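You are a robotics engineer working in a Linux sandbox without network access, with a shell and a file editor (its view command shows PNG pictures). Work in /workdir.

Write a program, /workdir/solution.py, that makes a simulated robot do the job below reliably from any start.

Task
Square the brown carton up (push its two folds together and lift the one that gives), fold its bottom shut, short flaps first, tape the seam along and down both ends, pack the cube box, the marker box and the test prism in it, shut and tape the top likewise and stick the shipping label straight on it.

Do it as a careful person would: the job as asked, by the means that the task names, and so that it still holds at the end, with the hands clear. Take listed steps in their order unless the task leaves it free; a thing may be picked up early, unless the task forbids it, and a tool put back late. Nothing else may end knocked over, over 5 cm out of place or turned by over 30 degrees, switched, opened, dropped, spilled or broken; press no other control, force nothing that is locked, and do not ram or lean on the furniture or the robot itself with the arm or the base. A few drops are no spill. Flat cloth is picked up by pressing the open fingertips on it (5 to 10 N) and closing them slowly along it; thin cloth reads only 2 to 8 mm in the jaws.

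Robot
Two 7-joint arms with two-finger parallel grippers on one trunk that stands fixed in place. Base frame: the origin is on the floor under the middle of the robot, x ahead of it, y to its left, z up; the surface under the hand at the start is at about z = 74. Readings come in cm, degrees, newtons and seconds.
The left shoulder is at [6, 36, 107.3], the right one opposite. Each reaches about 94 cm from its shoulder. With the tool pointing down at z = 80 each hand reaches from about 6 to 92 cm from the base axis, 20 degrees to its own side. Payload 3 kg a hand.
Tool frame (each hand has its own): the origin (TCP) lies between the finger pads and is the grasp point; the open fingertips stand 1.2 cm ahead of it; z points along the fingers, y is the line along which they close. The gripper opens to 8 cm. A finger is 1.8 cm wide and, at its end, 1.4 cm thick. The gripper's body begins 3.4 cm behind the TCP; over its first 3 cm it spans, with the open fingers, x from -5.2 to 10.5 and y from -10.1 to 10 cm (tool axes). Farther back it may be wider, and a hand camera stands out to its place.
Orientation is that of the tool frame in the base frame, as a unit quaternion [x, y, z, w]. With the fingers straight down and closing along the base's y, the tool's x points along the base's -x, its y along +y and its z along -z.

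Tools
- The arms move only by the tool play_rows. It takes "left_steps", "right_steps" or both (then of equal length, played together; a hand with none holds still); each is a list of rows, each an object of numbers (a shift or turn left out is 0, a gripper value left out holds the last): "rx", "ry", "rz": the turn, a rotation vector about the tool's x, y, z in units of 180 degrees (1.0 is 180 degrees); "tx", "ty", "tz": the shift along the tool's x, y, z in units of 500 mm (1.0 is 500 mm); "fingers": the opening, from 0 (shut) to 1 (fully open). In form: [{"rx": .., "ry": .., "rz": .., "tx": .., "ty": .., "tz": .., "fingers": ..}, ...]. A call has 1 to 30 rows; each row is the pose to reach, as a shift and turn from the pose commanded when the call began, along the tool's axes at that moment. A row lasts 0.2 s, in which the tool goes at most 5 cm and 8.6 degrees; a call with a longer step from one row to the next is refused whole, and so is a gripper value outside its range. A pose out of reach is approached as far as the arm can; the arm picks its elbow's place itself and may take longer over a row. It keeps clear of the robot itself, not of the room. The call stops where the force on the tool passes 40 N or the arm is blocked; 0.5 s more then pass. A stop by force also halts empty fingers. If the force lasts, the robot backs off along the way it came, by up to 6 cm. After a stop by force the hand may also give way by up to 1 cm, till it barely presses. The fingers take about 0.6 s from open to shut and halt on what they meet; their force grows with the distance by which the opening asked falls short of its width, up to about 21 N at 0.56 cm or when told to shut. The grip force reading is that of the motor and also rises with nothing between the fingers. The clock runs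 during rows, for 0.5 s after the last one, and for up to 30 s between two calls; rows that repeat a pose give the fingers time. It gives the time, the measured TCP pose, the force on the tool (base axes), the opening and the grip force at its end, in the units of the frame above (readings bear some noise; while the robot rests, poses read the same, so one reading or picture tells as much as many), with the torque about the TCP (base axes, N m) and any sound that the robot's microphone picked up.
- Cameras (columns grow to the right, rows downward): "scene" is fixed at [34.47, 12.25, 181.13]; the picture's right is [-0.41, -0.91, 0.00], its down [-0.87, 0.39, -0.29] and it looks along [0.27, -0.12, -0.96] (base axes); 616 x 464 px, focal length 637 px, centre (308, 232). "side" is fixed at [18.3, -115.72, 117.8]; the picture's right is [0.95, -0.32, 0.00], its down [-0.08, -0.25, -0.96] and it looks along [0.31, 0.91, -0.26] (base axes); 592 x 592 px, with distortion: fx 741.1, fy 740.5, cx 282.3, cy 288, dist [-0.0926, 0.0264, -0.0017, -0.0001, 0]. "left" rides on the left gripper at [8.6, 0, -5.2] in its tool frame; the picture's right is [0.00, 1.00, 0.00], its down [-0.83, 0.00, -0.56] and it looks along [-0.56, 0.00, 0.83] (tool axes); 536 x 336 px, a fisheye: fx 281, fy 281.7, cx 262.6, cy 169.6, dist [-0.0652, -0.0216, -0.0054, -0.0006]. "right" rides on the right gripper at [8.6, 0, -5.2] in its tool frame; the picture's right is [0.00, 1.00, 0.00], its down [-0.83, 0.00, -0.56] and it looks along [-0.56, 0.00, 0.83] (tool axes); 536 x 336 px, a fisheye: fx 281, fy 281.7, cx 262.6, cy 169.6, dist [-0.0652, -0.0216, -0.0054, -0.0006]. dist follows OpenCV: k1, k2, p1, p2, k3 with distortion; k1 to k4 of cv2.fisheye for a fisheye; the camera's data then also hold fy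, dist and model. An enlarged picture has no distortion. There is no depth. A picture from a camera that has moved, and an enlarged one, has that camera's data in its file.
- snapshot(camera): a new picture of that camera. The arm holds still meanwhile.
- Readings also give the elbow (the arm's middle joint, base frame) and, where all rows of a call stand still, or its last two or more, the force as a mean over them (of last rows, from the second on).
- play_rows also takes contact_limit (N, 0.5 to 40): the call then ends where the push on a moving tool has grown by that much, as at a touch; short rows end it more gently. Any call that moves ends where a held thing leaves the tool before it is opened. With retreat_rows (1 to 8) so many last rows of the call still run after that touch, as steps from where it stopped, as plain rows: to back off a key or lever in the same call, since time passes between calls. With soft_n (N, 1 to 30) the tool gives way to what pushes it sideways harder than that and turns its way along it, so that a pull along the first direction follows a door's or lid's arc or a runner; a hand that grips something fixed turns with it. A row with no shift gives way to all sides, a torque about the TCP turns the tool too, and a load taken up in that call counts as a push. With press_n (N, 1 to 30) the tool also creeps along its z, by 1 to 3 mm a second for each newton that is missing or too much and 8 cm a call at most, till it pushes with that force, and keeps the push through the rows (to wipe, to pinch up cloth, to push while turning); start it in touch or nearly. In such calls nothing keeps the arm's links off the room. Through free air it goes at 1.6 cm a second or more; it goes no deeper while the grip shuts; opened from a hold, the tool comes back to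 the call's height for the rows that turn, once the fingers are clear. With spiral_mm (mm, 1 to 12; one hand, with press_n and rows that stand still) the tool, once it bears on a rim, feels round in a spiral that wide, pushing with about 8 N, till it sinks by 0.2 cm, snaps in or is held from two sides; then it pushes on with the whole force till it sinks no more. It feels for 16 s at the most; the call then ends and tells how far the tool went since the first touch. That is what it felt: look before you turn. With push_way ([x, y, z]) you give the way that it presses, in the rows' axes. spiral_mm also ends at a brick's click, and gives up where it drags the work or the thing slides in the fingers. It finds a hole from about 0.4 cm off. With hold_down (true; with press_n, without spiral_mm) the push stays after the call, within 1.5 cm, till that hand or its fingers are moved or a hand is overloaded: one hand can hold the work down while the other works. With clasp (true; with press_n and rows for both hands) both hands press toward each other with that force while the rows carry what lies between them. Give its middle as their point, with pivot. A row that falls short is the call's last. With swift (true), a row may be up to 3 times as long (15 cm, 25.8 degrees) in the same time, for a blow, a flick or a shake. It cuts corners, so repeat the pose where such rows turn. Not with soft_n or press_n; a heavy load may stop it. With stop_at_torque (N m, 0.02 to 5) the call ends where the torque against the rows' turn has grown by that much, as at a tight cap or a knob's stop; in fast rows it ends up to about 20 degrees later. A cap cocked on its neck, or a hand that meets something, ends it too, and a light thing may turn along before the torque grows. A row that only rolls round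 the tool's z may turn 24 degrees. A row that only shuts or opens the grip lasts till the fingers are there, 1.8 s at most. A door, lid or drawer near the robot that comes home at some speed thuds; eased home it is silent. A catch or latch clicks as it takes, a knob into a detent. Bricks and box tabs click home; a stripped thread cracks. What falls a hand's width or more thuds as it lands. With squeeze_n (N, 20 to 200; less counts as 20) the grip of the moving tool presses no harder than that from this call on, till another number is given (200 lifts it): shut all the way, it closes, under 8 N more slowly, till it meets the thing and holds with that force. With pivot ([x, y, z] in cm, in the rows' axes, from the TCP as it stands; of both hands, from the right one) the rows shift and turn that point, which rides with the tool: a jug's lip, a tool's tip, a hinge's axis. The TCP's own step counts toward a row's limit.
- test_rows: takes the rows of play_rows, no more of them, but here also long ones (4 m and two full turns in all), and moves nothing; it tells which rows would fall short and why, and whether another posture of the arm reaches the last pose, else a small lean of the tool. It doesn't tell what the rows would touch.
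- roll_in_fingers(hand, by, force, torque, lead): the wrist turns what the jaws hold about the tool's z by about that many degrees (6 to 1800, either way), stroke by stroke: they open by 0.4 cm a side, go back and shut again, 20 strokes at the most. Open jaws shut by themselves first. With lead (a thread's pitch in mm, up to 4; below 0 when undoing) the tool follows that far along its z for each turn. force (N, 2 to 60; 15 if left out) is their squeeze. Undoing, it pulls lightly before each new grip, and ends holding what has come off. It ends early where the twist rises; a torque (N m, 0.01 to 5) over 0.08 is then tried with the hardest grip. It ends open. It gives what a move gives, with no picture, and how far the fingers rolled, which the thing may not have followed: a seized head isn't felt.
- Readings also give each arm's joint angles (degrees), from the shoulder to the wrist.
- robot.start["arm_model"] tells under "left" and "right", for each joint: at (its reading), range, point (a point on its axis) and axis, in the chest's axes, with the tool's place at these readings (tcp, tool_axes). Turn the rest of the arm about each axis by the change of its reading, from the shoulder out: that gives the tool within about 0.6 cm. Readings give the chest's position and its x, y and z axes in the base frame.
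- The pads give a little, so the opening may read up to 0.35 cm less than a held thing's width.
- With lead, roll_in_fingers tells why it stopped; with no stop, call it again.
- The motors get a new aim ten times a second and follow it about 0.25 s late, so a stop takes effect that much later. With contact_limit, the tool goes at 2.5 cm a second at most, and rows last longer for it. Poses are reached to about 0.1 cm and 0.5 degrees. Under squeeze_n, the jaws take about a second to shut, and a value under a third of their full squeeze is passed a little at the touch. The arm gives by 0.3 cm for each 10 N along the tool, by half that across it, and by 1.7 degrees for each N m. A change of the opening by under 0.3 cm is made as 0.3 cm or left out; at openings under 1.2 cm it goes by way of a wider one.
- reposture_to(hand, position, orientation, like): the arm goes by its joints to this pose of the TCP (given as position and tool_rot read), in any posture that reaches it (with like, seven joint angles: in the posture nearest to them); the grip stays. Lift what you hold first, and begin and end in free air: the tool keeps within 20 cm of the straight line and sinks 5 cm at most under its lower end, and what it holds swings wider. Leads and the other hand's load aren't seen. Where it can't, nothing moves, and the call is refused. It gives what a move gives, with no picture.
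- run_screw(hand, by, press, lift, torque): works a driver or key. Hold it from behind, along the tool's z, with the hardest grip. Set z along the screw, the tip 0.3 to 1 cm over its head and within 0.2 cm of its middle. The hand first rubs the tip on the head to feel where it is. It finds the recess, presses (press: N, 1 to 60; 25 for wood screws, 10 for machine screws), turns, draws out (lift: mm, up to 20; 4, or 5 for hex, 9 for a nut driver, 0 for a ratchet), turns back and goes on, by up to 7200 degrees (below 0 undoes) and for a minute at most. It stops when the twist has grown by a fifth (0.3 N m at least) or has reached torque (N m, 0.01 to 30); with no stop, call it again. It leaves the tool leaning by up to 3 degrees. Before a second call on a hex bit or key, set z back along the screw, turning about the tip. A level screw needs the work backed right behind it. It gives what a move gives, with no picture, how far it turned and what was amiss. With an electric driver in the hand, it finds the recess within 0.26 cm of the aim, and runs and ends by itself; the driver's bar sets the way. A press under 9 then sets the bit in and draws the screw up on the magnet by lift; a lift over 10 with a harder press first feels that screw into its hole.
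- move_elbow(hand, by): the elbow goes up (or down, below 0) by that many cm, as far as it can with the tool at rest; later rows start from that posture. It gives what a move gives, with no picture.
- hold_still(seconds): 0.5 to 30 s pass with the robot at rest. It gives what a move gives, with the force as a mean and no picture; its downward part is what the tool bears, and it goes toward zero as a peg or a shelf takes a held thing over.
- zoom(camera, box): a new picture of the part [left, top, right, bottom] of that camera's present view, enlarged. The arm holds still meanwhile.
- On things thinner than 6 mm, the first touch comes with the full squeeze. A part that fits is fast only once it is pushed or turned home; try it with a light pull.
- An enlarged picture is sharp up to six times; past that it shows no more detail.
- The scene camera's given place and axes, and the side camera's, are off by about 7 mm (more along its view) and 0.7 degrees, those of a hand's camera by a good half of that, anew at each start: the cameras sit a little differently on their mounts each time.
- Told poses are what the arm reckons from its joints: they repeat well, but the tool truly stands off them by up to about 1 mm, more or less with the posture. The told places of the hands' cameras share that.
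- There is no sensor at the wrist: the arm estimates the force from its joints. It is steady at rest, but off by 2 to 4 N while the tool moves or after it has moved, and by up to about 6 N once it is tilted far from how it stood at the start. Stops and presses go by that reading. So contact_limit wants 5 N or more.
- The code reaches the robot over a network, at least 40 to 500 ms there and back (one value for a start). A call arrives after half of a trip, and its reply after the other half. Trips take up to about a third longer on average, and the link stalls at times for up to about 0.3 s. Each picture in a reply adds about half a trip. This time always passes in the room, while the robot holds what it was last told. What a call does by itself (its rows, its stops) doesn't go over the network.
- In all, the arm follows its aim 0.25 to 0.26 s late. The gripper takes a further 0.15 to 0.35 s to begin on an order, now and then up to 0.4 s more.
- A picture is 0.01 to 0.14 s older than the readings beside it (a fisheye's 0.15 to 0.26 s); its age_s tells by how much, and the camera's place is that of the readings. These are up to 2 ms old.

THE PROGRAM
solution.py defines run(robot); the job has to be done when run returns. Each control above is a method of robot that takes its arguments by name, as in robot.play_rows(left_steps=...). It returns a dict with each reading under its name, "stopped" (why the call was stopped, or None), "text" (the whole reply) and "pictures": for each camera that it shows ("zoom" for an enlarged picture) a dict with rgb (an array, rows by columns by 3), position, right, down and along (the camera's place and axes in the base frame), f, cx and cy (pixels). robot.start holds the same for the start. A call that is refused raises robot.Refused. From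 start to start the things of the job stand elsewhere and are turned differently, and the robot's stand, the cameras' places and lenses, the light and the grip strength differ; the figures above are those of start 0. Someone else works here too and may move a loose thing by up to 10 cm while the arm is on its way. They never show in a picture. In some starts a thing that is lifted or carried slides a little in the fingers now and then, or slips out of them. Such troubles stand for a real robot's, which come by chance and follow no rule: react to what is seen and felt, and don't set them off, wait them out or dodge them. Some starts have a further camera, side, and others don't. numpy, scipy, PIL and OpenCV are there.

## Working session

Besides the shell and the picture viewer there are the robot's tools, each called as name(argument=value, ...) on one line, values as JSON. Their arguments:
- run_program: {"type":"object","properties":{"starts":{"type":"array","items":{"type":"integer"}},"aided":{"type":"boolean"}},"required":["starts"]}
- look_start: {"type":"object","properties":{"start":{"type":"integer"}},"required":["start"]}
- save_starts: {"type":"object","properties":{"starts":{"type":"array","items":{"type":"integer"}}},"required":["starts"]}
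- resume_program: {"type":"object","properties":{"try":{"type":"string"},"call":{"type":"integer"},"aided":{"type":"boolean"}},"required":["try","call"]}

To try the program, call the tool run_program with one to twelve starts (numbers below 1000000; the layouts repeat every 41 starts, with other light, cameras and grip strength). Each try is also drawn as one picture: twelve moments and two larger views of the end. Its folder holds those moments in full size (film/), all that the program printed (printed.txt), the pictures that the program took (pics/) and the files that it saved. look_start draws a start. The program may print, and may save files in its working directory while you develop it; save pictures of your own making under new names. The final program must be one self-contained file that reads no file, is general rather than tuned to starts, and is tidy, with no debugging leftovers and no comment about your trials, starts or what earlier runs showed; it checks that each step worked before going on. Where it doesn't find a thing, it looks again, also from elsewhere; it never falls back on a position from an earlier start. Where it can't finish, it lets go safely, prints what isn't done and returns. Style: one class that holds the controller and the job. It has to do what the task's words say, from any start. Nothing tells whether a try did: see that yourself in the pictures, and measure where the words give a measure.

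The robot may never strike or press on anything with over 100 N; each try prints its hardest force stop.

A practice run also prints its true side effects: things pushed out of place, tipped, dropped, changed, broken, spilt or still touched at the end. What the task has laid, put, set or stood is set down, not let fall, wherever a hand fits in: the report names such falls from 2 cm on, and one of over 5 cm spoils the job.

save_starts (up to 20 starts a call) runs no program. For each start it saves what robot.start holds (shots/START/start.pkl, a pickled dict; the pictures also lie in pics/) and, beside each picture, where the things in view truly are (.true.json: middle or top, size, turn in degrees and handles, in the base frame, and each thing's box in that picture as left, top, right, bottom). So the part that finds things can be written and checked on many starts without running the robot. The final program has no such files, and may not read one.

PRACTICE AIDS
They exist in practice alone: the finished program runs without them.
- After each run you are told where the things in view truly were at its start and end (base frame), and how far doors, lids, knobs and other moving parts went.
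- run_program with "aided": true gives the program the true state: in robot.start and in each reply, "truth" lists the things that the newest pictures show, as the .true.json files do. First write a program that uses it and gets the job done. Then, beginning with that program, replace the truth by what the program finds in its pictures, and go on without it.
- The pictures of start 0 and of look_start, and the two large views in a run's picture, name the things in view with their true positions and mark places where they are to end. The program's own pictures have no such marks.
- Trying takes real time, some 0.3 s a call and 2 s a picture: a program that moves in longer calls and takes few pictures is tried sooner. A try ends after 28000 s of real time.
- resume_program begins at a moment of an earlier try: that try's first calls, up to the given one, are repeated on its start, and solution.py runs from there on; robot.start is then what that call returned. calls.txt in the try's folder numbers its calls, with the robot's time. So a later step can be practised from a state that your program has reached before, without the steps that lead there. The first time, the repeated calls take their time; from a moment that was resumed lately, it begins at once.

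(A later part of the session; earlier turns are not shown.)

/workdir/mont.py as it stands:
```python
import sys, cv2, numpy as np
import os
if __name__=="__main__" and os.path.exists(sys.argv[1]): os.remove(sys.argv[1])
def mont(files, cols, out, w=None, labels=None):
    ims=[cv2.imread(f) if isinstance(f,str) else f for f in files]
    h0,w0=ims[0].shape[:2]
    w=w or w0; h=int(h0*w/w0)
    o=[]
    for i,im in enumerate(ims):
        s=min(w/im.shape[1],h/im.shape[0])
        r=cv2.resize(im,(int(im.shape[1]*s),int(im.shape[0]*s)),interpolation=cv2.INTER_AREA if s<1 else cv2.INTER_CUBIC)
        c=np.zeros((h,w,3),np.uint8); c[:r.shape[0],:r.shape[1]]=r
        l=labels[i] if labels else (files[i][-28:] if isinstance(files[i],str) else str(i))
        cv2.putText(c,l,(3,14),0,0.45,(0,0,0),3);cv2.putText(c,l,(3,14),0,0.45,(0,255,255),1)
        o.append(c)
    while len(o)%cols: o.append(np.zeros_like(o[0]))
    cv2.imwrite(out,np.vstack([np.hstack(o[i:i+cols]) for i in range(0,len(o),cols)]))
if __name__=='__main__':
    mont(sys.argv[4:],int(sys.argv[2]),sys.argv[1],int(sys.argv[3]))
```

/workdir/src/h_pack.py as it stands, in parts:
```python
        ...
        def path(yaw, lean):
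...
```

View /workdir/runs/094_start169/film.png

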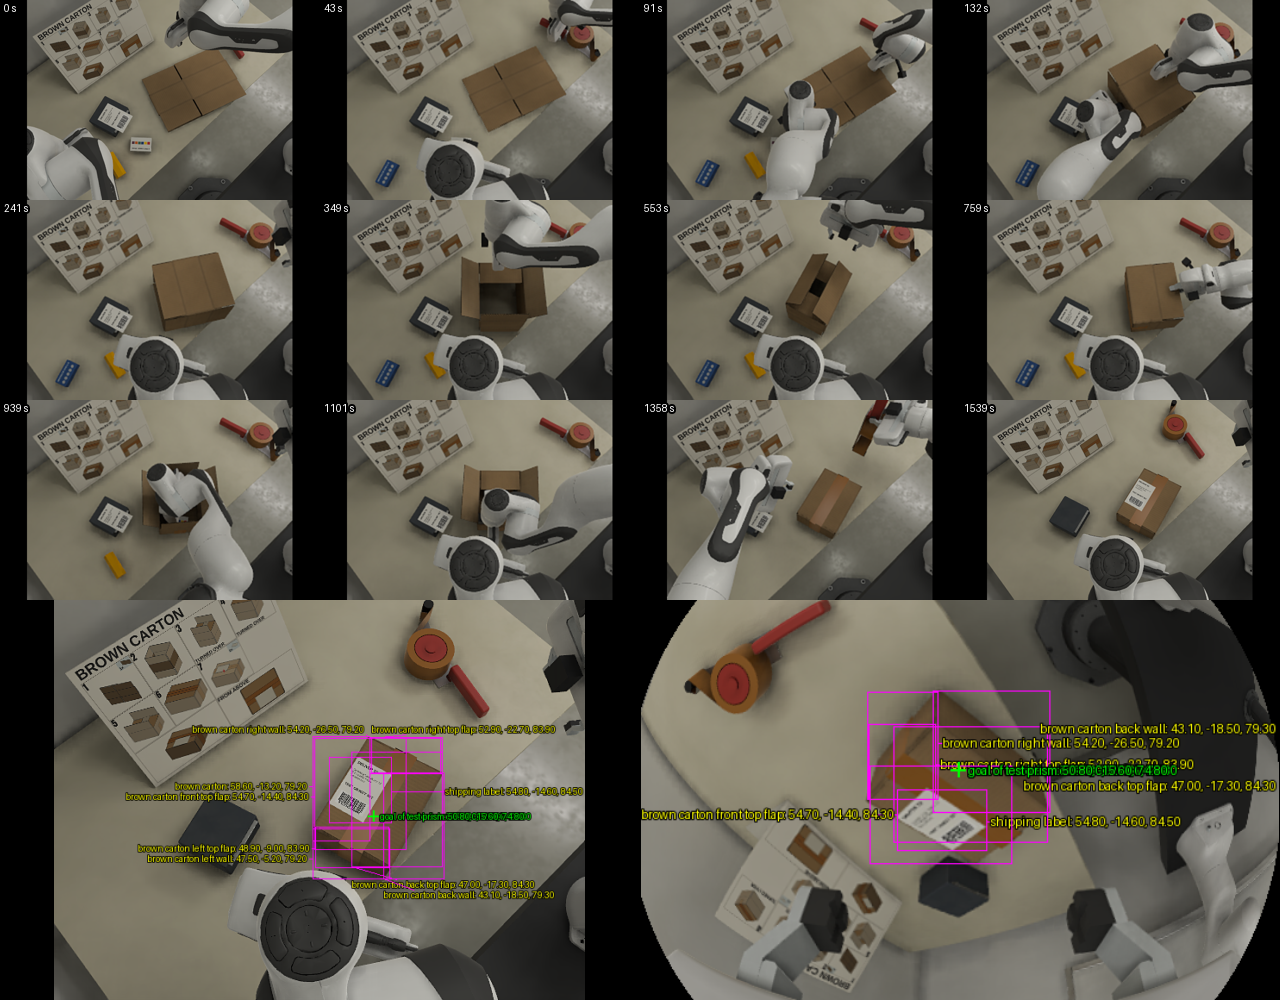

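```bash
cd /workdir && OMP_NUM_THREADS=1 python - <<'E'
import glob,cv2,numpy as np,os,re
rows=[]
for d in sorted(glob.glob('runs/094_start*')):
    fs=sorted(glob.glob(f'{d}/pics/*.png'))
    names=[os.path.basename(f)[:-4].split('_') for f in fs]
    idx=[i for i in range(12,len(fs)-1) if names[i][1]=='left' and names[i+1][1]=='right' and names[i-1][1]=='zoom' and int(names[i+1][0])-int(names[i][0])<9]
    print(d,[names[i][0] for i in idx], 'elbow', [l.split()[0] for l in open(d+'/calls.txt') if 'elbow' in l])
    pick=[idx[0],idx[0]+1,idx[-1],idx[-1]+1]
    im=np.hstack([cv2.resize(cv2.imread(fs[i])[0:280,140:400],(165,178),interpolation=cv2.INTER_AREA) for i in pick]); cv2.putText(im,d.split('start')[1],(5,20),0,.7,(0,255,255),2); rows.append(im)
cv2.imwrite('v/a.png',np.vstack([np.hstack(rows[i:i+2]) for i in range(0,12,2)]))
E
python mont.py v/b.png 4 330 runs/094_start169/pics/{140,152,169,186,203,220,236,250}_zoom.png
```

```text
runs/094_start127 ['223', '545'] elbow ['149', '418', '452', '459', '477']
runs/094_start132 ['250', '519'] elbow ['193', '426', '433']
runs/094_start133 ['310', '589'] elbow ['234', '252', '491', '498', '518']
runs/094_start138 ['207', '497'] elbow ['406', '413']
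runs/094_start139 ['284', '575'] elbow ['178', '482', '489']
runs/094_start142 ['228', '501'] elbow ['409', '416', '434']
runs/094_start143 ['236', '510'] elbow ['179', '415', '422']
runs/094_start156 ['223', '502'] elbow ['410', '417']
runs/094_start158 ['223', '514'] elbow ['144', '151', '169', '430', '448']
runs/094_start161 ['230', '506'] elbow ['151', '158', '176', '418', '436']
runs/094_start169 ['307', '590'] elbow ['247', '493', '500']
runs/094_start181 ['240', '553', '609'] elbow ['164', '185', '463', '483', '512', '519', '537']
```

View /workdir/v/a.png

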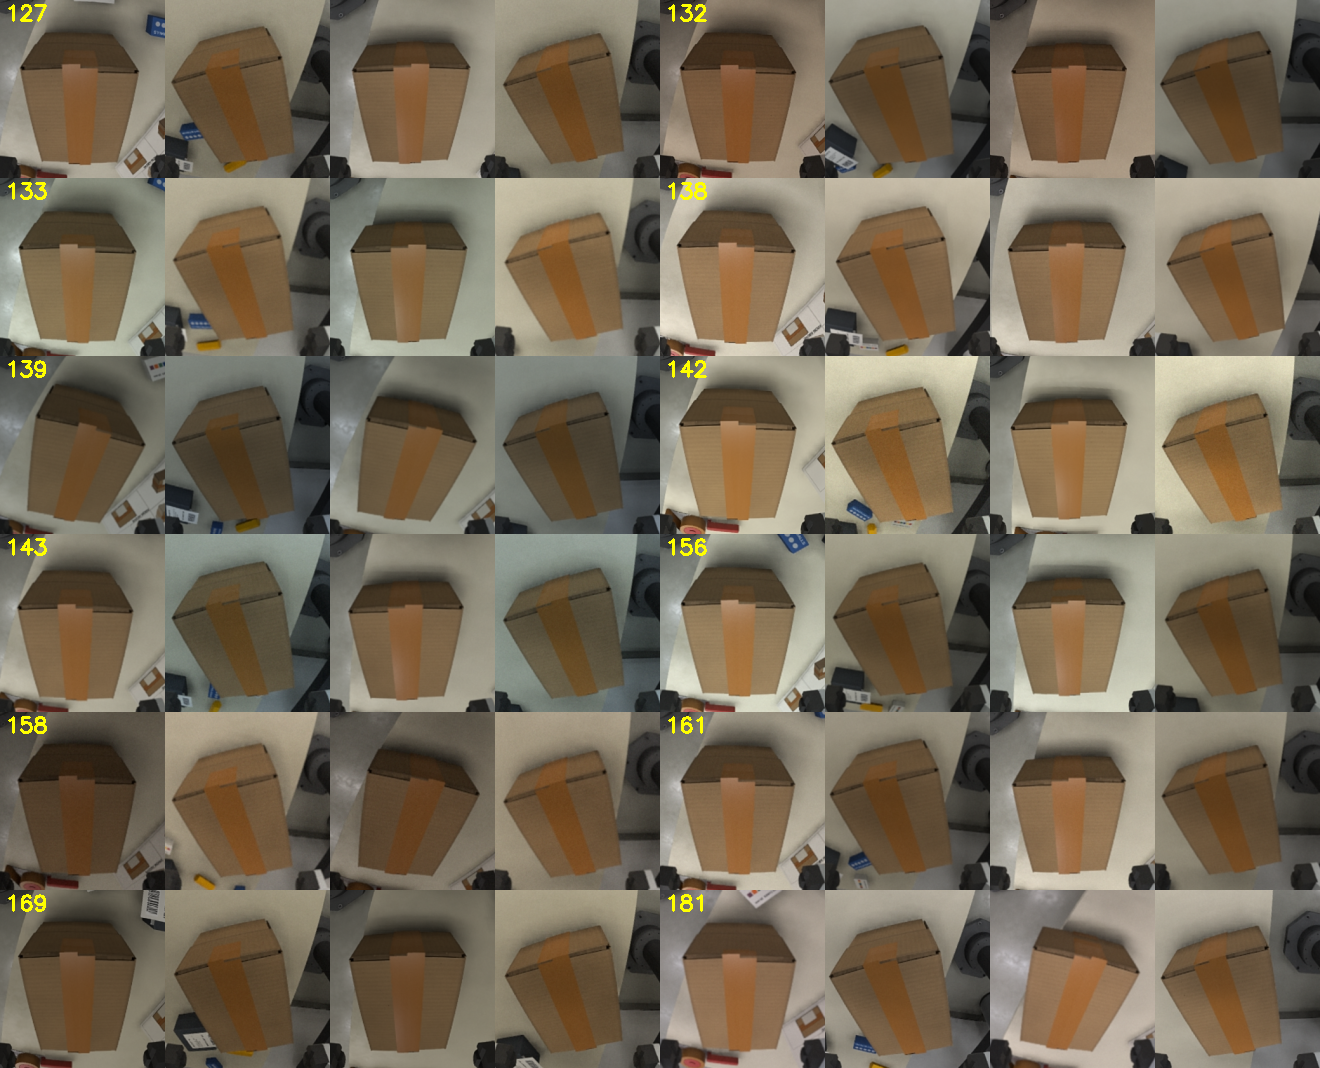

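View /workdir/v/b.png

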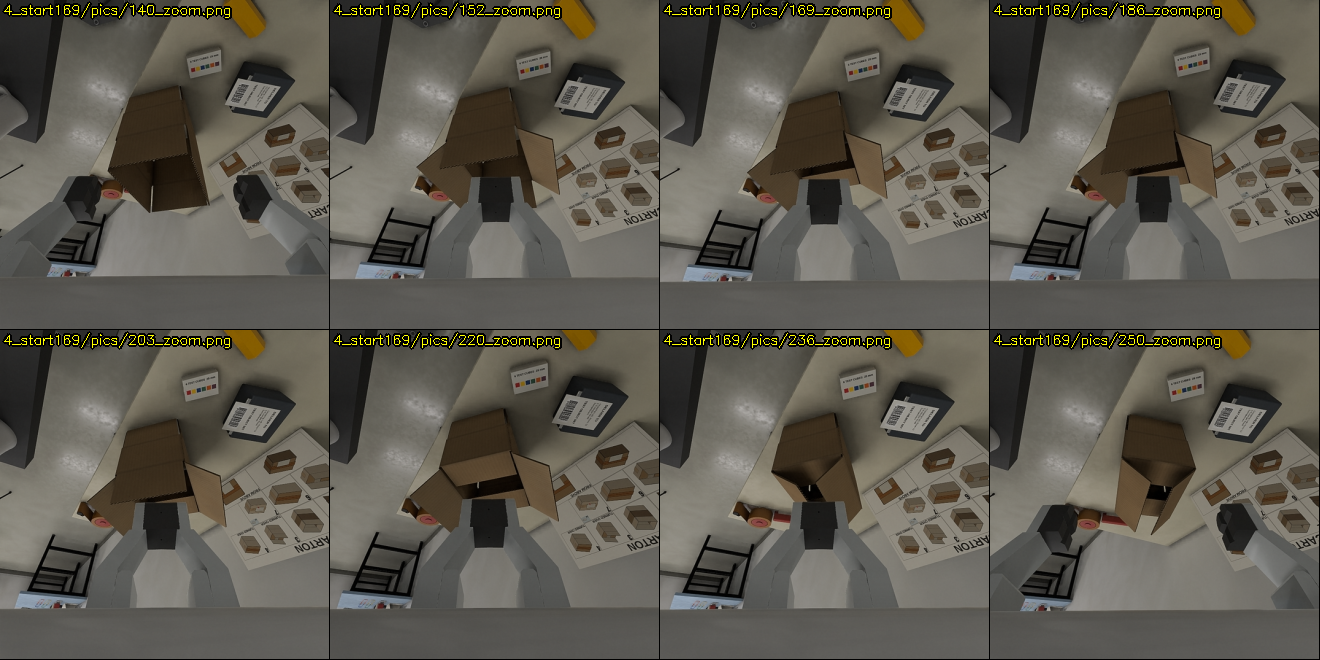

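```bash
cd /workdir && sed -n 128,200p runs/094_start169/calls.txt | awk '{printf "%s:%s:%s  ", $1,$2,substr($4,1,4)}'; echo; python mont.py v/b.png 4 330 runs/094_start169/pics/{153,170,188,204}_zoom.png runs/094_start169/film/05* runs/094_start169/film/04*; cat src/d_look.py | sed -n 150,300p
```

```text
128:313.9:play  129:320.7:play  130:321.7:play  131:330.5:hold  132:332.8:play  133:337.2:play  134:339.8:repo  135:341.1:hold  136:341.3:zoom  137:341.7:zoom  138:345.4:repo  139:347.4:play  140:349.4:play  141:356.2:play  142:358.5:play  143:360.5:play  144:367.3:play  145:368.3:play  146:377.1:hold  147:379.4:play  148:383.8:play  149:386.4:repo  150:387.7:hold  151:387.9:zoom  152:388.4:zoom  153:391.9:repo  154:393.9:play  155:395.9:play  156:402.7:play  157:405.1:play  158:407.1:play  159:413.9:play  160:414.9:play  161:423.6:hold  162:425.7:play  163:430.1:play  164:432.8:repo  165:434.1:hold  166:434.4:zoom  167:434.8:zoom  168:437.7:repo  169:439.7:play  170:441.6:play  171:448.4:play  172:450.8:play  173:452.8:play  174:459.6:play  175:460.6:play  176:469.4:hold  177:471.6:play  178:476.0:play  179:478.4:repo  180:479.6:hold  181:479.8:zoom  182:480.3:zoom  183:486.3:repo  184:488.1:repo  185:490.1:repo  186:492.3:play  187:496.5:play  188:503.3:play  189:506.3:play  190:517.0:hold  191:520.8:play  192:524.0:repo  193:526.8:repo  194:528.0:hold  195:528.3:zoom  196:528.7:zoom  197:532.0:repo  198:534.0:repo  199:536.0:repo  200:538.1:repo  

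        self.near_edge = first_off(np.abs(ys + 10) < 50, 1, xs < 60, xs).max(initial=18)
        strip = (np.abs(xs - self.near_edge - 24) < 22)[:, None]
        self.right_end = first_off(strip, 0, ys < -60, ys).max(initial=-78)
        self.left_end = max(first_off(strip, 0, ys > 40, ys).min(initial=58), self.right_end + TABLE_LENGTH - 5)

    def find_leaflet(self, views):
        """The leaflet, by its lower part, which stands out against the table; or None."""
        tops, masks, votes = [overhead(view) for view in views], [], 0
        face = np.array([LEAFLET[0] + LEAFLET[1] @ (0, y, z) for y in range(-20, 21, 2) for z in range(-14, 3, 2)])
        starts = [(x, y, yaw) for x in self.near_edge + np.arange(20, 62, 2) for y in range(-45, 31, 3)
                  for yaw in range(-24, 25, 12)]
        faces = np.array([standing_at([face], *start)[0] for start in starts])
        for top in tops:
            spots = table_spots(top)
            pale = colour_mask(top, "pale") * self.on_table(spots) * self.on_table(spots + 7 * Y) * (top.hidden < 0.5)
            masks.append(cv2.morphologyEx(pale, cv2.MORPH_OPEN, np.ones((3, 3), np.uint8)))
            covered = cv2.dilate(colour_mask(top, "brown", "dark", "red"), np.ones((5, 5), np.uint8))
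            top.hidden = np.maximum(top.hidden, np.float32(covered | ~self.on_table(spots)))
            votes += sample((2 * np.float32(masks[-1]) - 1) * (1 - top.hidden), project(top, faces)).mean(1)
        if votes.max() < 0.25:
            return None
        values, _ = fit(tops, masks, lambda values, _: standing_at([corners(LEAFLET)], *values), starts[votes.argmax()],
                        (10, 10, 20), (5, 5, 3, 3, 1.5, 1.5, 0.9, 0.9))
        return place(*values)

    def find_label(self, views):
        """The label on its feeder; its x points to the free end."""
        feeder = self.search(views, "label", [cuboid((-6, -5.9, 0), (6, 5.9, FEEDER_HEIGHT))], ("dark", "white"), 150,
                             range(0, 90, 15))
        label = feeder and self.search(views, "label", LABEL_SHAPE, ("white",), 90, range(0, 180, 15), feeder.at)
        if label and (label.at - feeder.at) @ label.u < 0:
            label = place(*label.at[:2], label.yaw + 180)
        return label

    def find_item(self, views, name):
        length, width, _, colours, shape = ITEMS[name]
        return self.search(views, name, shape, colours, length * width, range(0, 180, 15))

    def find_gun(self, views):
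        near = None
        for view in views:
            top = overhead(view)
            red = cv2.morphologyEx(colour_mask(top, "red") * (top.hidden < 0.5), cv2.MORPH_CLOSE,
                                   np.ones((3, 3), np.uint8))
            parts = blobs(red, 120)[:2]
            if len(parts) == 2:
                handle, hub = sorted(parts, key=lambda part: np.divide(*np.linalg.eigvalsh(np.cov(part.T))))
                handle = on_level(top, handle.mean(0), TABLE + GUN_LEVEL)
                hub = on_level(top, hub.mean(0), TABLE + 2 * GUN_LEVEL)
                parts = [close_up(each, (handle + hub) / 2, 16) for each in views]
                values, agree = fit(parts, [colour_mask(part, "red") for part in parts],
                                    lambda values, _: standing_at(GUN_RED, *values),
                                    (*handle[:2], heading(hub - handle) - 12), (5, 5, 20),
                                    (2, 2, 1.2, 1.2, 0.7, 0.7, 0.5))
                if agree > (near.score if near else 0.4):
                    near = place(*values, score=agree)
        return near

    def find_handle(self, views):
        """The middle of the gun's handle and the way from it to the nose, however the gun has fallen; or None."""
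        def axes_of(values):
            return turn(Z, values[3]) @ turn(Y, values[4])

        def model(values, _=None):
            return [cuboid((-6.3, -1.2, -1.2), (6.3, 1.2, 1.2)) @ axes_of(values).T + values[:3]]

        def red_round(point):
            return sum(colour_mask(close_up(view, point, 5, 30), "red").sum() for view in views)

        best, best_score = None, 0.4
        for top in map(overhead, views):
            for blob in blobs(colour_mask(top, "red") * (top.hidden < 0.5), 100)[:2]:
                column, row = np.linalg.eigh(np.cov(blob.T))[1][:, 1]
                for level in (2.5, 7, 13, 21):
                    seed = on_level(top, blob.mean(0), TABLE + level)
                    parts = [close_up(view, seed, 13, 130) for view in views]
                    masks = [colour_mask(part, "red") for part in parts]
                    values, agree = fit(parts, masks, model, (*seed, heading((row, column)), 0), (5, 5, 3, 20, 20),
                                        (1.3,) * 6 + (0.9, 0.9, 0.7, 0.7))
                    drawn = [outline(part, model(values))[0] * (1 - part.hidden) for part in parts]
                    score = agree * sum((d * mask).sum() / (d.sum() + 100) for d, mask in zip(drawn, masks))
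                    if score > best_score and values[2] > TABLE:
                        best, best_score = values, score
        if best is None:
            return None
        along = axes_of(best)[:, 0]
        return best[:3], max((along, -along), key=lambda way: red_round(best[:3] + 13 * way))

    def find_flat_carton(self, views):
        """The flat carton, about the middle of its lower long wall; its x points to the fold that lifts."""
        flat = self.search(views, "carton", lying_shape(2), ("brown",), 1000, range(-180, 0, 10))
        if flat is None:
            return None
        dark = []
        for along in (5, 11):
            slit = flat.at + Z + np.array([[flat.u * (along + d) + flat.v * v for d in np.linspace(-1, 1, 11)]
                                           for v in (-11, -9, -7, 7, 9, 11)])
            dark.append(sum(np.ptp(sample(view.tones[2], project(view, slit)), axis=1).sum()
                            * (sample(view.hidden, project(view, slit), 1.0).max() < 0.5) for view in views))
        return flat if dark[0] > dark[1] else place(*(flat.at + 16 * flat.u)[:2], flat.yaw + 180)

    def note_leaflet(self, leaflet):
        self.leaflet = leaflet
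        middle = leaflet.at + leaflet.axes @ (LEAFLET[0] + 3 * LEAFLET[1][:, 0])
        self.things["leaflet"] = [block(middle, leaflet.axes @ LEAFLET[1], (6, 42, 30.6))]

    def note_label(self, label):
        self.label = label
        self.things["feeder"] = [block(label.at - 2.6 * label.u + 3.75 * Z, label.axes, (12.4, 12.4, 7.5)),
                                 block(label.at + FEEDER_HEIGHT * Z, label.axes,
                                       (LABEL_LENGTH + 1, LABEL_WIDTH + 1, 0.6))]

    def note_item(self, name, item):
        self.items[name] = item
        self.things[name] = [block(item.at + Z * ITEMS[name][2] / 2, item.axes, ITEMS[name][:3])]

    def note_gun(self, gun):
        self.gun = gun
        self.things["tape gun"] = gun_boxes(gun)

    def note_carton(self, carton, solids):
        self.carton = carton = SimpleNamespace(**{**vars(self.carton or carton), **vars(carton), "shape": solids})
        points = np.vstack(solids)
        low, high = points.min(0), points.max(0)
        self.things["carton"] = [block(carton.at + carton.axes @ (low + high) / 2, carton.axes, high - low)]

    def lookout_views(self, target=None, radius=None):
        """Pictures from both lookouts: of the whole table, or of the ball of that radius round the target."""
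        self.go_to_lookouts()
        self.wait(0.5)
        return [self.picture(hand, target, radius) for hand in HANDS]

    def views_from_above(self, hand, positions):
        """Pictures taken looking down and ahead, from those of the positions that the arm can reach."""
        views = []
        for position in positions:
            poses = [{hand: [(position, frame(leaning(X, lean), x=-X))]} for lean in (5, -15)]
            if min(self.plan(**pose)[0] for pose in poses) < 30:
                self.prepare(*poses)
                self.grip(**{hand: 8})
                views.append(self.picture(hand))
        return views

    def calibrate(self, views, flat):
        """Find how each camera sits off its told place, from views of the flat carton at several turns of the hand."""
        parts = [self.without_others(close_up(view, flat.at + 8 * flat.u, 28, 360), "carton") for view in views]

        def model(values, view):
            true = self.corrected(view, values[4:10] if view.hand == "left" else values[10:])
            return [(solid - true.position) @ true.axes @ view.axes.T + view.position
```

View /workdir/v/b.png

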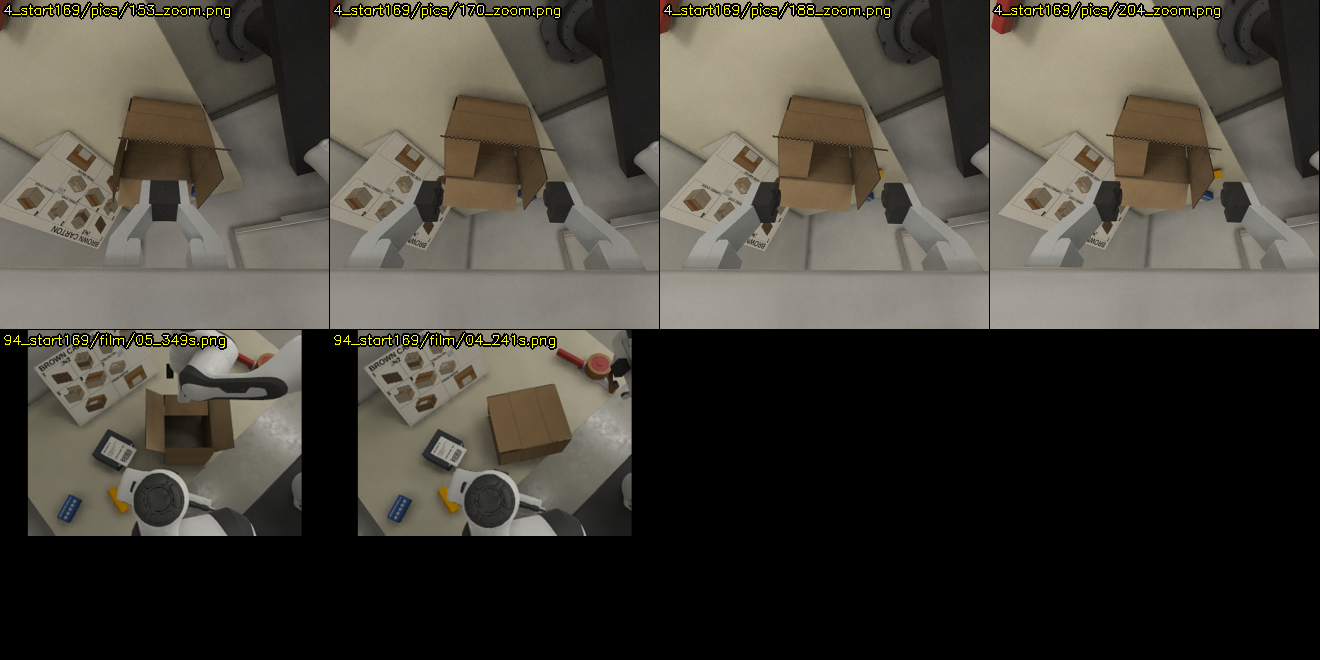

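```bash
cd /workdir && cp solution.py old/final_094.py && cat aid.py | head -90 && sed -n 300,397p src/d_look.py && ./mk last=short quiet
```

```text
# ================================================================ development wrapper
import pickle, base64, traceback, time as _time
np.set_printoptions(precision=1, suppress=True, linewidth=200)


class Aid(CartonJob):
    def setup(self):
        self.T, self.ncall, self.saved, self.stage = {}, getattr(self, "ncall", 0), [], ""
        self.sounds, self.barred, self.taken_at = [], [], getattr(self, 'taken_at', {})
        for arm in self.arm.values():
            if len(arm.link) == 36:
                arm.link, arm.radius = np.insert(arm.link, 14, 4), np.insert(arm.radius, 14, 5.4)
                arm.ball = np.insert(arm.ball, 14, arm.point[4] - 4.3 * arm.axis[5], axis=0)
                arm.ball[10], arm.radius[10] = arm.point[4] - 8.5 * arm.axis[5], 5.3

    def call(self, control, **a):
        try:
            r = CartonJob.call(self, control, **a)
        except self.robot.Refused as e:
            self.say("REFUSED %s %s %s: %s" % (control, a.get("hand"), np.round(a.get("like", 0)), str(e)[:200]), LOUDPLAN or control == "play_rows"); raise
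        except Stopped as e:
            self.ncall += 1; self.say("!! %d %s: %s" % (self.ncall, e, self.now["stopped"])); raise
        self.ncall += 1
        for t in r.get("truth") or []:
            name = t["name"].replace("brown carton ", ""); old = self.T.get(name)
            if old and "centre" in t and (name in ITEMS and self.stage != "pack" and "2" not in self.stage and self.stage not in ("label", "tidy") or name == "label feeder") \
                    and np.linalg.norm(np.subtract(t["centre"], old["centre"])) > 1:
                self.say("JUMP %s %s -> %s calls %d..%d" % (name, old["centre"], t["centre"], old["n"], self.ncall))
            self.T[name] = dict(t, n=self.ncall)
        skip = ("hardest press", "stops so far", "stopped in", "time", "left_", "right_", "chest", "left joints", "right joints")
        extra = [l for l in r["text"].split("\n") if not l.startswith(skip)]
        if control in ("play_rows", "reposture_to", "hold_still", "move_elbow"):
            line = "%d %s t%.0f " % (self.ncall, control[:4], r["time"]) + " ".join(
                "%s%s F%s g%.2f q%s" % (h[0], self.pose(h)[0], self.force(h), self.opening(h), self.joints(h).round().astype(int)) for h in HANDS)
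            LOG.write(line + (" !%s %s" % (r["stopped"], extra) if r["stopped"] or extra else "") + "\n"); LOG.flush()
            usual = r["stopped"] and ("as much as was asked" in r["stopped"] or "held thing left" in r["stopped"])
            if r["stopped"] and not usual or [e for e in extra if "heard" not in e] or "thud" in r["text"]:
                self.say("! %d %s %s" % (self.ncall, (r["stopped"] or "")[:90], " ".join(extra)[:120]))
        return r

    def say(self, text, loud=True):
        LOG.write("## " + text + "\n"); LOG.flush()
        if loud: print(text)

    def develop(self, hand, picture):
        view = CartonJob.develop(self, hand, picture)
        self.saved.append((self.ncall, self.stage, hand, picture, {k: v for k, v in self.now.items() if k not in ("pictures", "truth")},
                           {k: t for k, t in self.T.items() if t["n"] == self.ncall}))
        return view

    def plan(self, keep=None, **paths):
        cost, traces = CartonJob.plan(self, keep, **paths)
        self.costs = getattr(self, "costs", []) + [cost]
        self.say("plan %s %.1f %s" % (list(paths), cost, [t[0].round().astype(int) for t in traces.values()]), False)
        return cost, traces

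    def prepare(self, *choices):
        self.costs = []
        try:
            best = CartonJob.prepare(self, *choices)
            import sys; who = sys._getframe(1).f_code.co_name
            if HOVER and who in ("open_walls", "drag_flat", "clasp", "pinch_and_stand", "at_long_flaps", "fold_short_flap", "swivel", "lay_tape", "stow_item", "stick_label"):
                for hand in choices[best]:
                    self.picture(hand); self.saved[-1] += (who, self.carton)
                t = self.T.get("inside"); self.say("hover %s est %s y%.0f | %s" % (who, self.carton.at[:2], self.carton.yaw, self.true_carton()), False)
                self.in_hand(who)
            return best
        finally:
            if min(self.costs) > 12: self.say("costs %s" % np.minimum(self.costs, 999).round().astype(int), LOUDPLAN)

    def in_hand(self, tag):
        for hand in HANDS:
            t = self.T.get({"tape gun": "red tape gun", "label": "shipping label"}.get(self.held[hand], self.held[hand]))
            if t and t["n"] > self.ncall - 3:
                p, R = self.pose(hand)
                if self.held[hand] == "tape gun":
                    G = lambda x: GUN_GRIP[0] + GUN_GRIP[1] @ R.T @ (np.ravel(x)[:3] - p)
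                    self.say("gun %s handle %s centre %s" % (tag, G(t.get("handles", t["centre"])), G(t["centre"])), LOUD)
                else:
                    self.say("held %s %s y%s t%s" % (self.held[hand], R.T @ (t["centre"] - p), t["yaw"], t["tilt"]), LOUD)

    def attempt(self, action, *a, **k):
        def told():
            try: action(*a, **k)
            except Stopped as e:
                self.say("STOPPED %d in %s: %s" % (self.ncall, action.__name__, str(e)[:150])); raise
        return CartonJob.attempt(self, told)

            return [(solid - true.position) @ true.axes @ view.axes.T + view.position
                    for solid in standing_at(lying_shape(values[3]), *values[:3])]

        spread = [3, 3, 5, 1] + [0.5, 0.5, 0.5, 0.5, 0.5, 0.5] * 2
        values, agree = fit(parts, [colour_mask(part, "brown") for part in parts], model,
                            [*flat.at[:2], flat.yaw, 2] + [0] * 12, spread, (1.5, 1.5, 0.9, 0.9, 0.6, 0.6, 0.5))
        if agree < 0.7:
            return False
        self.camera["left"].error, self.camera["right"].error = values[4:10], values[10:]
        return True

    def fit_carton(self, views, shape, extras, spread, wide):
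        """Fit a shape, from each first guess at its further values; near its last place, or anywhere if `wide`."""
        guess, middle = self.carton, np.vstack(shape(extras[0])).mean(0)
        seeds = [(*guess.at[:2], guess.yaw)]
        for view in views if wide else ():
            top = self.without_others(overhead(view), "carton")
            for blob in blobs(colour_mask(top, "brown") * (top.hidden < 0.5), 2500)[:1]:
                spot = on_level(top, blob.mean(0), TABLE + middle[2])
                seeds += [(*(spot - turn(Z, guess.yaw + by) @ middle)[:2], guess.yaw + by)
                          for by in (-40, -20, 0, 20, 40)]

        def fitted(start, size):
            centre = vec(*start[:2], TABLE) + turn(Z, start[2]) @ middle
            parts = [self.without_others(close_up(view, centre, 27, size), "carton") for view in views]
            return fit(parts, [colour_mask(part, "brown") for part in parts],
                       lambda values, _: standing_at(shape(values[3:]), *values[:3]), start, [8, 8, 25, *spread])

        start = [*seeds[0], *extras[0]]
        if len(seeds) * len(extras) > 1:
            start = max((fitted([*seed, *extra], 150) for seed in seeds for extra in extras),
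                        key=lambda found: found[1])[0]
        values, agree = fitted(start, 400)
        return place(*values[:3], opening=values[3], flaps=values[4:], score=agree)

    def look_at_carton(self, shape, extras, spread):
        """Find the carton from both lookouts and note it."""
        middle = self.carton.at + self.carton.axes @ np.vstack(shape(extras[0])).mean(0)
        carton = self.fit_carton(self.lookout_views(middle, 21), shape, extras, spread, wide=False)
        if carton.score < 0.75:
            again = self.fit_carton(self.lookout_views(), shape, extras, spread, wide=True)
            carton = max(carton, again, key=lambda found: found.score)
        if carton.score < 0.63:
            raise Unseen("the carton is not as it should be")
        self.note_carton(carton, shape([carton.opening, *carton.flaps]))
        return carton

    def look_at_lying(self, *openings, far=OPEN):
        return self.look_at_carton(lambda values: lying_shape(values[0], far), [[angle] for angle in openings], [30])

    def look_at_upright(self, lower, *uppers):
        return self.look_at_carton(lambda values: upright_shape(values[0], lower, values[1:]),
                                   [[90, *upper] for upper in uppers], [8] + [10] * 4)

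    @staticmethod
    def seen(look, *arguments, **named):
        try:
            return look(*arguments, **named)
        except Unseen:
            return None

    def survey(self):
        """Find the table and all that lies on it."""
        def views_from(x, left_y, right_y, lean):
            axes = frame(leaning(X, lean), x=-X)
            self.move(rest=4, left=[(vec(x, left_y, 116), axes)], right=[(vec(x, right_y, 116), axes)])
            return [self.picture(hand) for hand in HANDS]

        views = views_from(39, 20, -30, 10) + views_from(53, 26, -20, 0)
        self.find_table(views)
        self.station = place(max(55, self.near_edge + 15), -10, STATION_YAW)
        leaflet = self.find_leaflet(views) or self.find_leaflet(views_from(62, 15, -18, -5))
        if leaflet:
            self.note_leaflet(leaflet)
        views += self.lookout_views()
        gun = self.find_gun(views)
        if gun:
            self.note_gun(gun)
        flat = self.find_flat_carton(views)
        if flat and self.calibrate(views, flat):
            views = [self.corrected(view, self.camera[view.hand].error) for view in views]
        gun, flat, label = self.find_gun(views), self.find_flat_carton(views), self.find_label(views)
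        for spot in ((46, 8, -45, 10), (62, 22, -35, 5)):
            if not (gun and flat and label):
                views = views_from(*spot)
                gun, flat = gun or self.find_gun(views), flat or self.find_flat_carton(views)
                label = label or self.find_label(views)
        if not (gun and flat and label):
            raise RuntimeError("the carton, the tape gun or the label is not to be seen")
        self.gun_home = gun
        self.note_gun(gun)
        self.note_carton(flat, lying_shape(2))
        self.note_label(label)
        for name in ITEMS:
            item = self.find_item(views, name)
            if item:
                self.note_item(name, item)
```

run_program(starts=[169], aided=true)

```text
start 169: the program ran to its end; ended at 357 s after 139 calls; force stops 0; side effects: none; picture: runs/095_start169/film.png
truly, at the start (base frame, cm): brown carton middle [57.9, -16.7, 74.2], turned -106.0 degrees; cube box middle [51.6, 9.0, 75.5], turned 46.0 degrees; brown carton inside top [53.6, -15.4, 82.3], turned -106.0 degrees; marker box middle [62.2, 37.2, 75.7], turned -66.0 degrees; test prism middle [52.4, 21.8, 75.8], turned 83.0 degrees; shipping label middle [65.4, 10.0, 81.5], turned -70.0 degrees; brown carton back top flap middle [62.2, -34.5, 75.1], turned to 0.0 degrees (shut 90.0, open 0.0); brown carton front top flap middle [66.7, -19.2, 74.2], turned to 0.0 degrees (shut 90.0, open 0.0); brown carton left top flap middle [67.1, -16.2, 74.8], turned to 0.0 degrees (shut 90.0, open 0.0); brown carton back wall middle [53.5, -32.0, 75.1], turned to 178.0 degrees (shut 90.0, open 0.0); brown carton left wall middle [58.7, -13.8, 74.8], turned to 2.0 degrees (shut 90.0, open 0.0); brown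 carton right top flap middle [61.0, -37.3, 74.5], turned to -0.0 degrees (shut 90.0, open 0.0); label feeder middle [67.8, 10.9, 77.7], turned -70.0 degrees; brown carton right wall middle [52.6, -34.9, 74.5], turned to 2.0 degrees (shut 90.0, open 0.0); brown carton back bottom flap middle [44.7, -29.5, 75.1], turned to 0.0 degrees (shut 90.0, open 0.0); brown carton left bottom flap middle [50.3, -11.3, 74.8], turned to 0.0 degrees (shut 90.0, open 0.0)
truly, at the end (base frame, cm): brown carton middle [48.0, -18.9, 87.1], turned -39.0 degrees; cube box middle [51.6, 9.0, 75.5], turned 46.0 degrees; brown carton inside top [53.2, -12.5, 91.6], turned -39.0 degrees; marker box middle [62.2, 37.2, 75.7], turned -66.0 degrees; test prism middle [52.4, 21.8, 75.8], turned 83.0 degrees; shipping label middle [65.4, 10.0, 81.5], turned -70.0 degrees; brown carton front bottom flap middle [46.2, -21.1, 95.1], turned to -45.6 degrees (shut 90.0, open 0.0); brown carton left bottom flap middle [47.8, -8.3, 91.7], turned to 92.4 degrees (shut 90.0, open 0.0); brown carton left wall middle [44.7, -5.6, 87.1], turned to 88.3 degrees (shut 90.0, open 0.0); brown carton back bottom flap middle [60.6, -4.1, 95.0], turned to -47.5 degrees (shut 90.0, open 0.0); brown carton right bottom flap middle [59.0, -17.1, 91.7], turned to 91.1 degrees (shut 90.0, open 0.0); brown carton back wall middle [58.7, -6.5, 87.1], turned to 91.7 degrees (shut 90.0, open 0.0); brown carton right wall middle [62.1, -19.7, 87.1], turned to 88.3 degrees (shut 90.0, open 0.0); brown carton left top flap middle [44.7, -5.6, 78.4], turned to -0.0 degrees (shut 90.0, open 0.0); brown carton front top flap middle [48.1, -18.8, 78.0], turned to 0.9 degrees (shut 90.0, open 0.0); brown carton back top flap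 middle [58.7, -6.5, 78.0], turned to 0.8 degrees (shut 90.0, open 0.0)
truly, parts that move: brown carton back top flap turns from 90 (shut) to 0 (open) degrees: 0 at the start, 0 to 1.7 on the way, 0.8 at the end; brown carton front top flap turns from 90 (shut) to 0 (open) degrees: 0 at the start, 0 to 1.3 on the way, 0.9 at the end; brown carton left top flap turns from 90 (shut) to 0 (open) degrees: 0 at the start, 0 to 0 on the way, -0 at the end; brown carton back wall turns from 90 (shut) to 0 (open) degrees: 178 at the start, 45 to 178 on the way, 91.7 at the end; brown carton left wall turns from 90 (shut) to 0 (open) degrees: 2 at the start, 2 to 135 on the way, 88.3 at the end; brown carton right top flap turns from 90 (shut) to 0 (open) degrees: -0 at the start, -0 to -0 on the way, 0 at the end; brown carton right wall turns from 90 (shut) to 0 (open) degrees: 2 at the start, 2 to 135 on the way, 88.3 at the end; brown carton back bottom flap turns from 90 (shut) to 0 (open) degrees: 0 at the start, -93.4 to 0 on the way, -47.5 at the end
done: survey 11, room 44, square 60, stand 99, splay 109, short 139
```

```bash
cd /workdir && sed -n 90,200p aid.py; cat x18.py | head -30; sed -n 60,127p runs/094_start169/calls.txt | awk '{printf "%s:%s:%s  ", $1,$2,substr($4,1,4)}'; echo; python mont.py v/b.png 4 330 runs/094_start169/pics/{056,074,096,111,127,141}_zoom.png
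```

```text
    def lay_tape(self):
        self.sounds = []; n = self.ncall
        CartonJob.lay_tape(self)
        if HOVER: self.call("snapshot", camera="right"); self.in_hand("after")

    def gun_slide(self):
        s = CartonJob.gun_slide(self); self.say("slide %.2f" % s, LOUD or s); self.in_hand("slide"); return s

    def bare_stretches(self):
        b = CartonJob.bare_stretches(self); self.say("bare %d" % b, LOUD or b); return b

    def lies_in_carton(self, name):
        b = CartonJob.lies_in_carton(self, name); self.say("in carton %s %s" % (b, self.true_items()), LOUD or not b); return b

    def label_skew(self):
        s = CartonJob.label_skew(self); t = self.T["shipping label"]
        self.say("skew %.1f true %s %.0f" % (s, (vec(*t["centre"]) - self.carton.at) @ self.carton.axes, wrap(t["yaw"] + 90 - self.T["brown carton"]["yaw"]))); return s

    def true_carton(self):
        T = {k: t for k, t in self.T.items() if t["n"] > self.ncall - 3}
        o = ""
        if "brown carton" in T: t = T["brown carton"]; o += "C%s y%.0f t%d " % (t["centre"], t["yaw"], t["tilt"])
        if "inside" in T: o += "I%s " % T["inside"]["top"]
        o += "w%s " % [T[k + " wall"]["now"] for k in ("left", "right") if k + " wall" in T][:1]
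        for e in ("bottom", "top"):
            o += e[0] + ",".join("%.0f" % T[k]["now"] if k in T else "-" for k in (s + " " + e + " flap" for s in ("front", "right", "back", "left"))) + " "
        return o

    def look_at_carton(self, *a, **k):
        try:
            c = CartonJob.look_at_carton(self, *a, **k)
        except RuntimeError:
            self.say("LOST " + self.true_carton()); raise
        self.say("saw %s y%.1f o%.1f f%s s%.2f | %s" % (c.at[:2], c.yaw, c.opening, c.flaps.round(), c.score, self.true_carton()), False)
        return c

    def find_item(self, views, name):
        f, t = CartonJob.find_item(self, views, name), self.T.get(name)
        if self.stage != "survey":
            self.say("item %s %s true %s" % (name, f and "%s y%.0f s%.2f" % (f.at[:2], f.yaw, f.score), t and (t["centre"], t["yaw"])), LOUD)
        return f

    def true_items(self):
        c = self.carton
        return " ".join("%s%s y%.0f t%s" % (n[:4], (vec(*t["centre"]) - c.at) @ c.axes, wrap(t["yaw"] - c.yaw, 180), t.get("tilt"))
                        for n, t in self.T.items() if n in ITEMS and t["n"] > self.ncall - 3)

    def survey(self):
        CartonJob.survey(self)
        o = "tab %.0f %.0f %.0f leaf %s cam %s %s" % (self.near_edge, self.left_end, self.right_end, self.leaflet and self.leaflet.at[:2],
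                                                      self.camera["left"].error, self.camera["right"].error)
        for f, n, dy, per in [(self.carton, "brown carton", 0, 360), (self.gun, "red tape gun", 0, 360), (self.label, "shipping label", -90, 360)] + [
                (self.items.get(n), n, 90 * (n == "test prism"), 180) for n in ITEMS]:
            t = self.T.get(n)
            o += " %s:" % n[-6:] + ("NONE" if f is None else "-" if t is None else "%s%.0f" % (
                f.at[:2] - np.ravel(t.get("handles", t["centre"]))[:2], wrap(f.yaw - t["yaw"] - dy, per)))
        self.say(o, LOUD)

    def stages(self):
        return list(zip("survey room square stand splay short long tape turn pack short2 long2 tape2 label tidy".split(), self.steps().values()))

    def state(self):
        return {k: v for k, v in vars(self).items() if k not in ("robot", "now", "saved", "T")}

    def run(self):
        steps = self.stages(); names = [n for n, _ in steps]; done = []
        try:
            for name, step in steps[names.index(FIRST) if FIRST else 0:names.index(LAST) + 1 if LAST else None]:
                self.stage = name; t0 = _time.process_time()
                step()
                pickle.dump(self.state(), open("state_%s.pkl" % name, "wb"))
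                self.say("== %s call %d t %.0f cpu %.0f" % (name, self.ncall, self.now["time"], _time.process_time() - t0), False); done.append("%s %d" % (name, self.ncall))
        except Exception as e:
            self.say("FAILED in %s call %d: %s" % (self.stage, self.ncall, traceback.format_exc()[-420:] if not isinstance(e, RuntimeError) else e))
            LOG.write(traceback.format_exc()); LOG.flush()
            pickle.dump(self.state(), open("state_failed.pkl", "wb"))
            if isinstance(e, RuntimeError): self.give_up()
        print("done:", ", ".join(done))
        pickle.dump(self.saved, open("views.pkl", "wb"))


def run(robot):
    global LOG
    LOG = open("log.txt", "w")
    if STATE:
        job = Aid.__new__(Aid); vars(job).update(pickle.loads(base64.b64decode(STATE))); job.robot, job.now = robot, robot.start
    else:
        job = Aid(robot)
    job.setup()
    job.run()

def _known(self):
    p = self.robot.start["pictures"]["left"]["position"]
    return any(np.linalg.norm(np.subtract(p, k)) < 0.05 for k in KNOWN)
KNOWN = [(44.1, 22.65, 105.31), [48.35, 36.55, 103.38]]
def _moved(self):
    f = self.fit_carton
    def spy(*a, **k):
        c = f(*a, **k); self.say("check s%.2f d%s dy%.1f | %s" % (c.score, (c.at - self.carton.at)[:2], c.yaw - self.carton.yaw, self.true_carton())); return c
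    self.fit_carton = spy
    try: return CartonJob.carton_has_moved(self)
    finally: del self.fit_carton
Aid.carton_has_moved = _moved
def _stow(self, name, check):
    if name != "cube box" or _known(self): return CartonJob.stow_item(self, name, check)
    r = np.random.default_rng(int(abs(self.robot.start["left_position"][0]) * 100))
    along, yaw, h = r.uniform(-1, 3), r.uniform(-50, 50), r.uniform(20, 24)
    p = self.in_carton(along, h); p = (p[0], turn(Z, yaw) @ p[1])
    self.hover_over_carton([self.in_carton(0, 28), p]); self.move(step=1, left=[p]); self.carry("left"); self.grip(left=8)
    self.say("DROP %.1f %.0f %.0f" % (along, yaw, h)); raise Stopped("dropped")
Aid.stow_item = _stow
def _clear(self):
    CartonJob.clear_middle(self); self.lies_in_carton("cube box")
Aid.clear_middle = _clear
def _pull(self, roll):
    CartonJob.pull_gun(self, roll); self.say("PULL from %s" % roll)
Aid.pull_gun = _pull
def _look(self):
    g = CartonJob.look_at_gun(self); self.say("gun %s" % (g and "%s y%.0f s%.2f" % (g.at[:2], g.yaw, g.score)), self.stage == "room" and not _known(self) or g is None); return g
Aid.look_at_gun = _look
60:120.3:play  61:122.3:play  62:124.9:play  63:131.7:play  64:135.6:play  65:140.0:play  66:170.8:hold  67:174.9:play  68:176.3:play  69:178.7:repo  70:181.3:repo  71:182.6:hold  72:182.9:zoom  73:183.2:zoom  74:191.2:repo  75:193.4:repo  76:195.8:play  77:198.0:play  78:204.2:play  79:205.5:play  80:206.9:play  81:208.2:play  82:210.5:repo  83:213.2:repo  84:214.4:hold  85:214.7:zoom  86:215.1:zoom  87:220.5:repo  88:223.2:repo  89:225.5:play  90:227.7:play  91:231.4:play  92:232.8:play  93:234.2:play  94:235.5:play  95:237.9:repo  96:240.6:repo  97:241.9:hold  98:242.1:zoom  99:242.5:zoom  100:246.4:repo  101:248.4:repo  102:250.8:play  103:252.7:play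  104:259.5:play  105:260.9:play  106:262.8:play  107:264.6:play  108:266.0:play  109:270.2:repo  110:271.5:hold  111:271.8:zoom  112:272.2:zoom  113:276.3:repo  114:278.1:repo  115:280.4:play  116:284.8:play  117:289.0:play  118:291.7:repo  119:293.3:repo  120:294.6:hold  121:294.8:zoom  122:295.2:zoom  123:298.9:repo  124:300.8:play  125:302.8:play  126:309.5:play  127:311.9:play  
```

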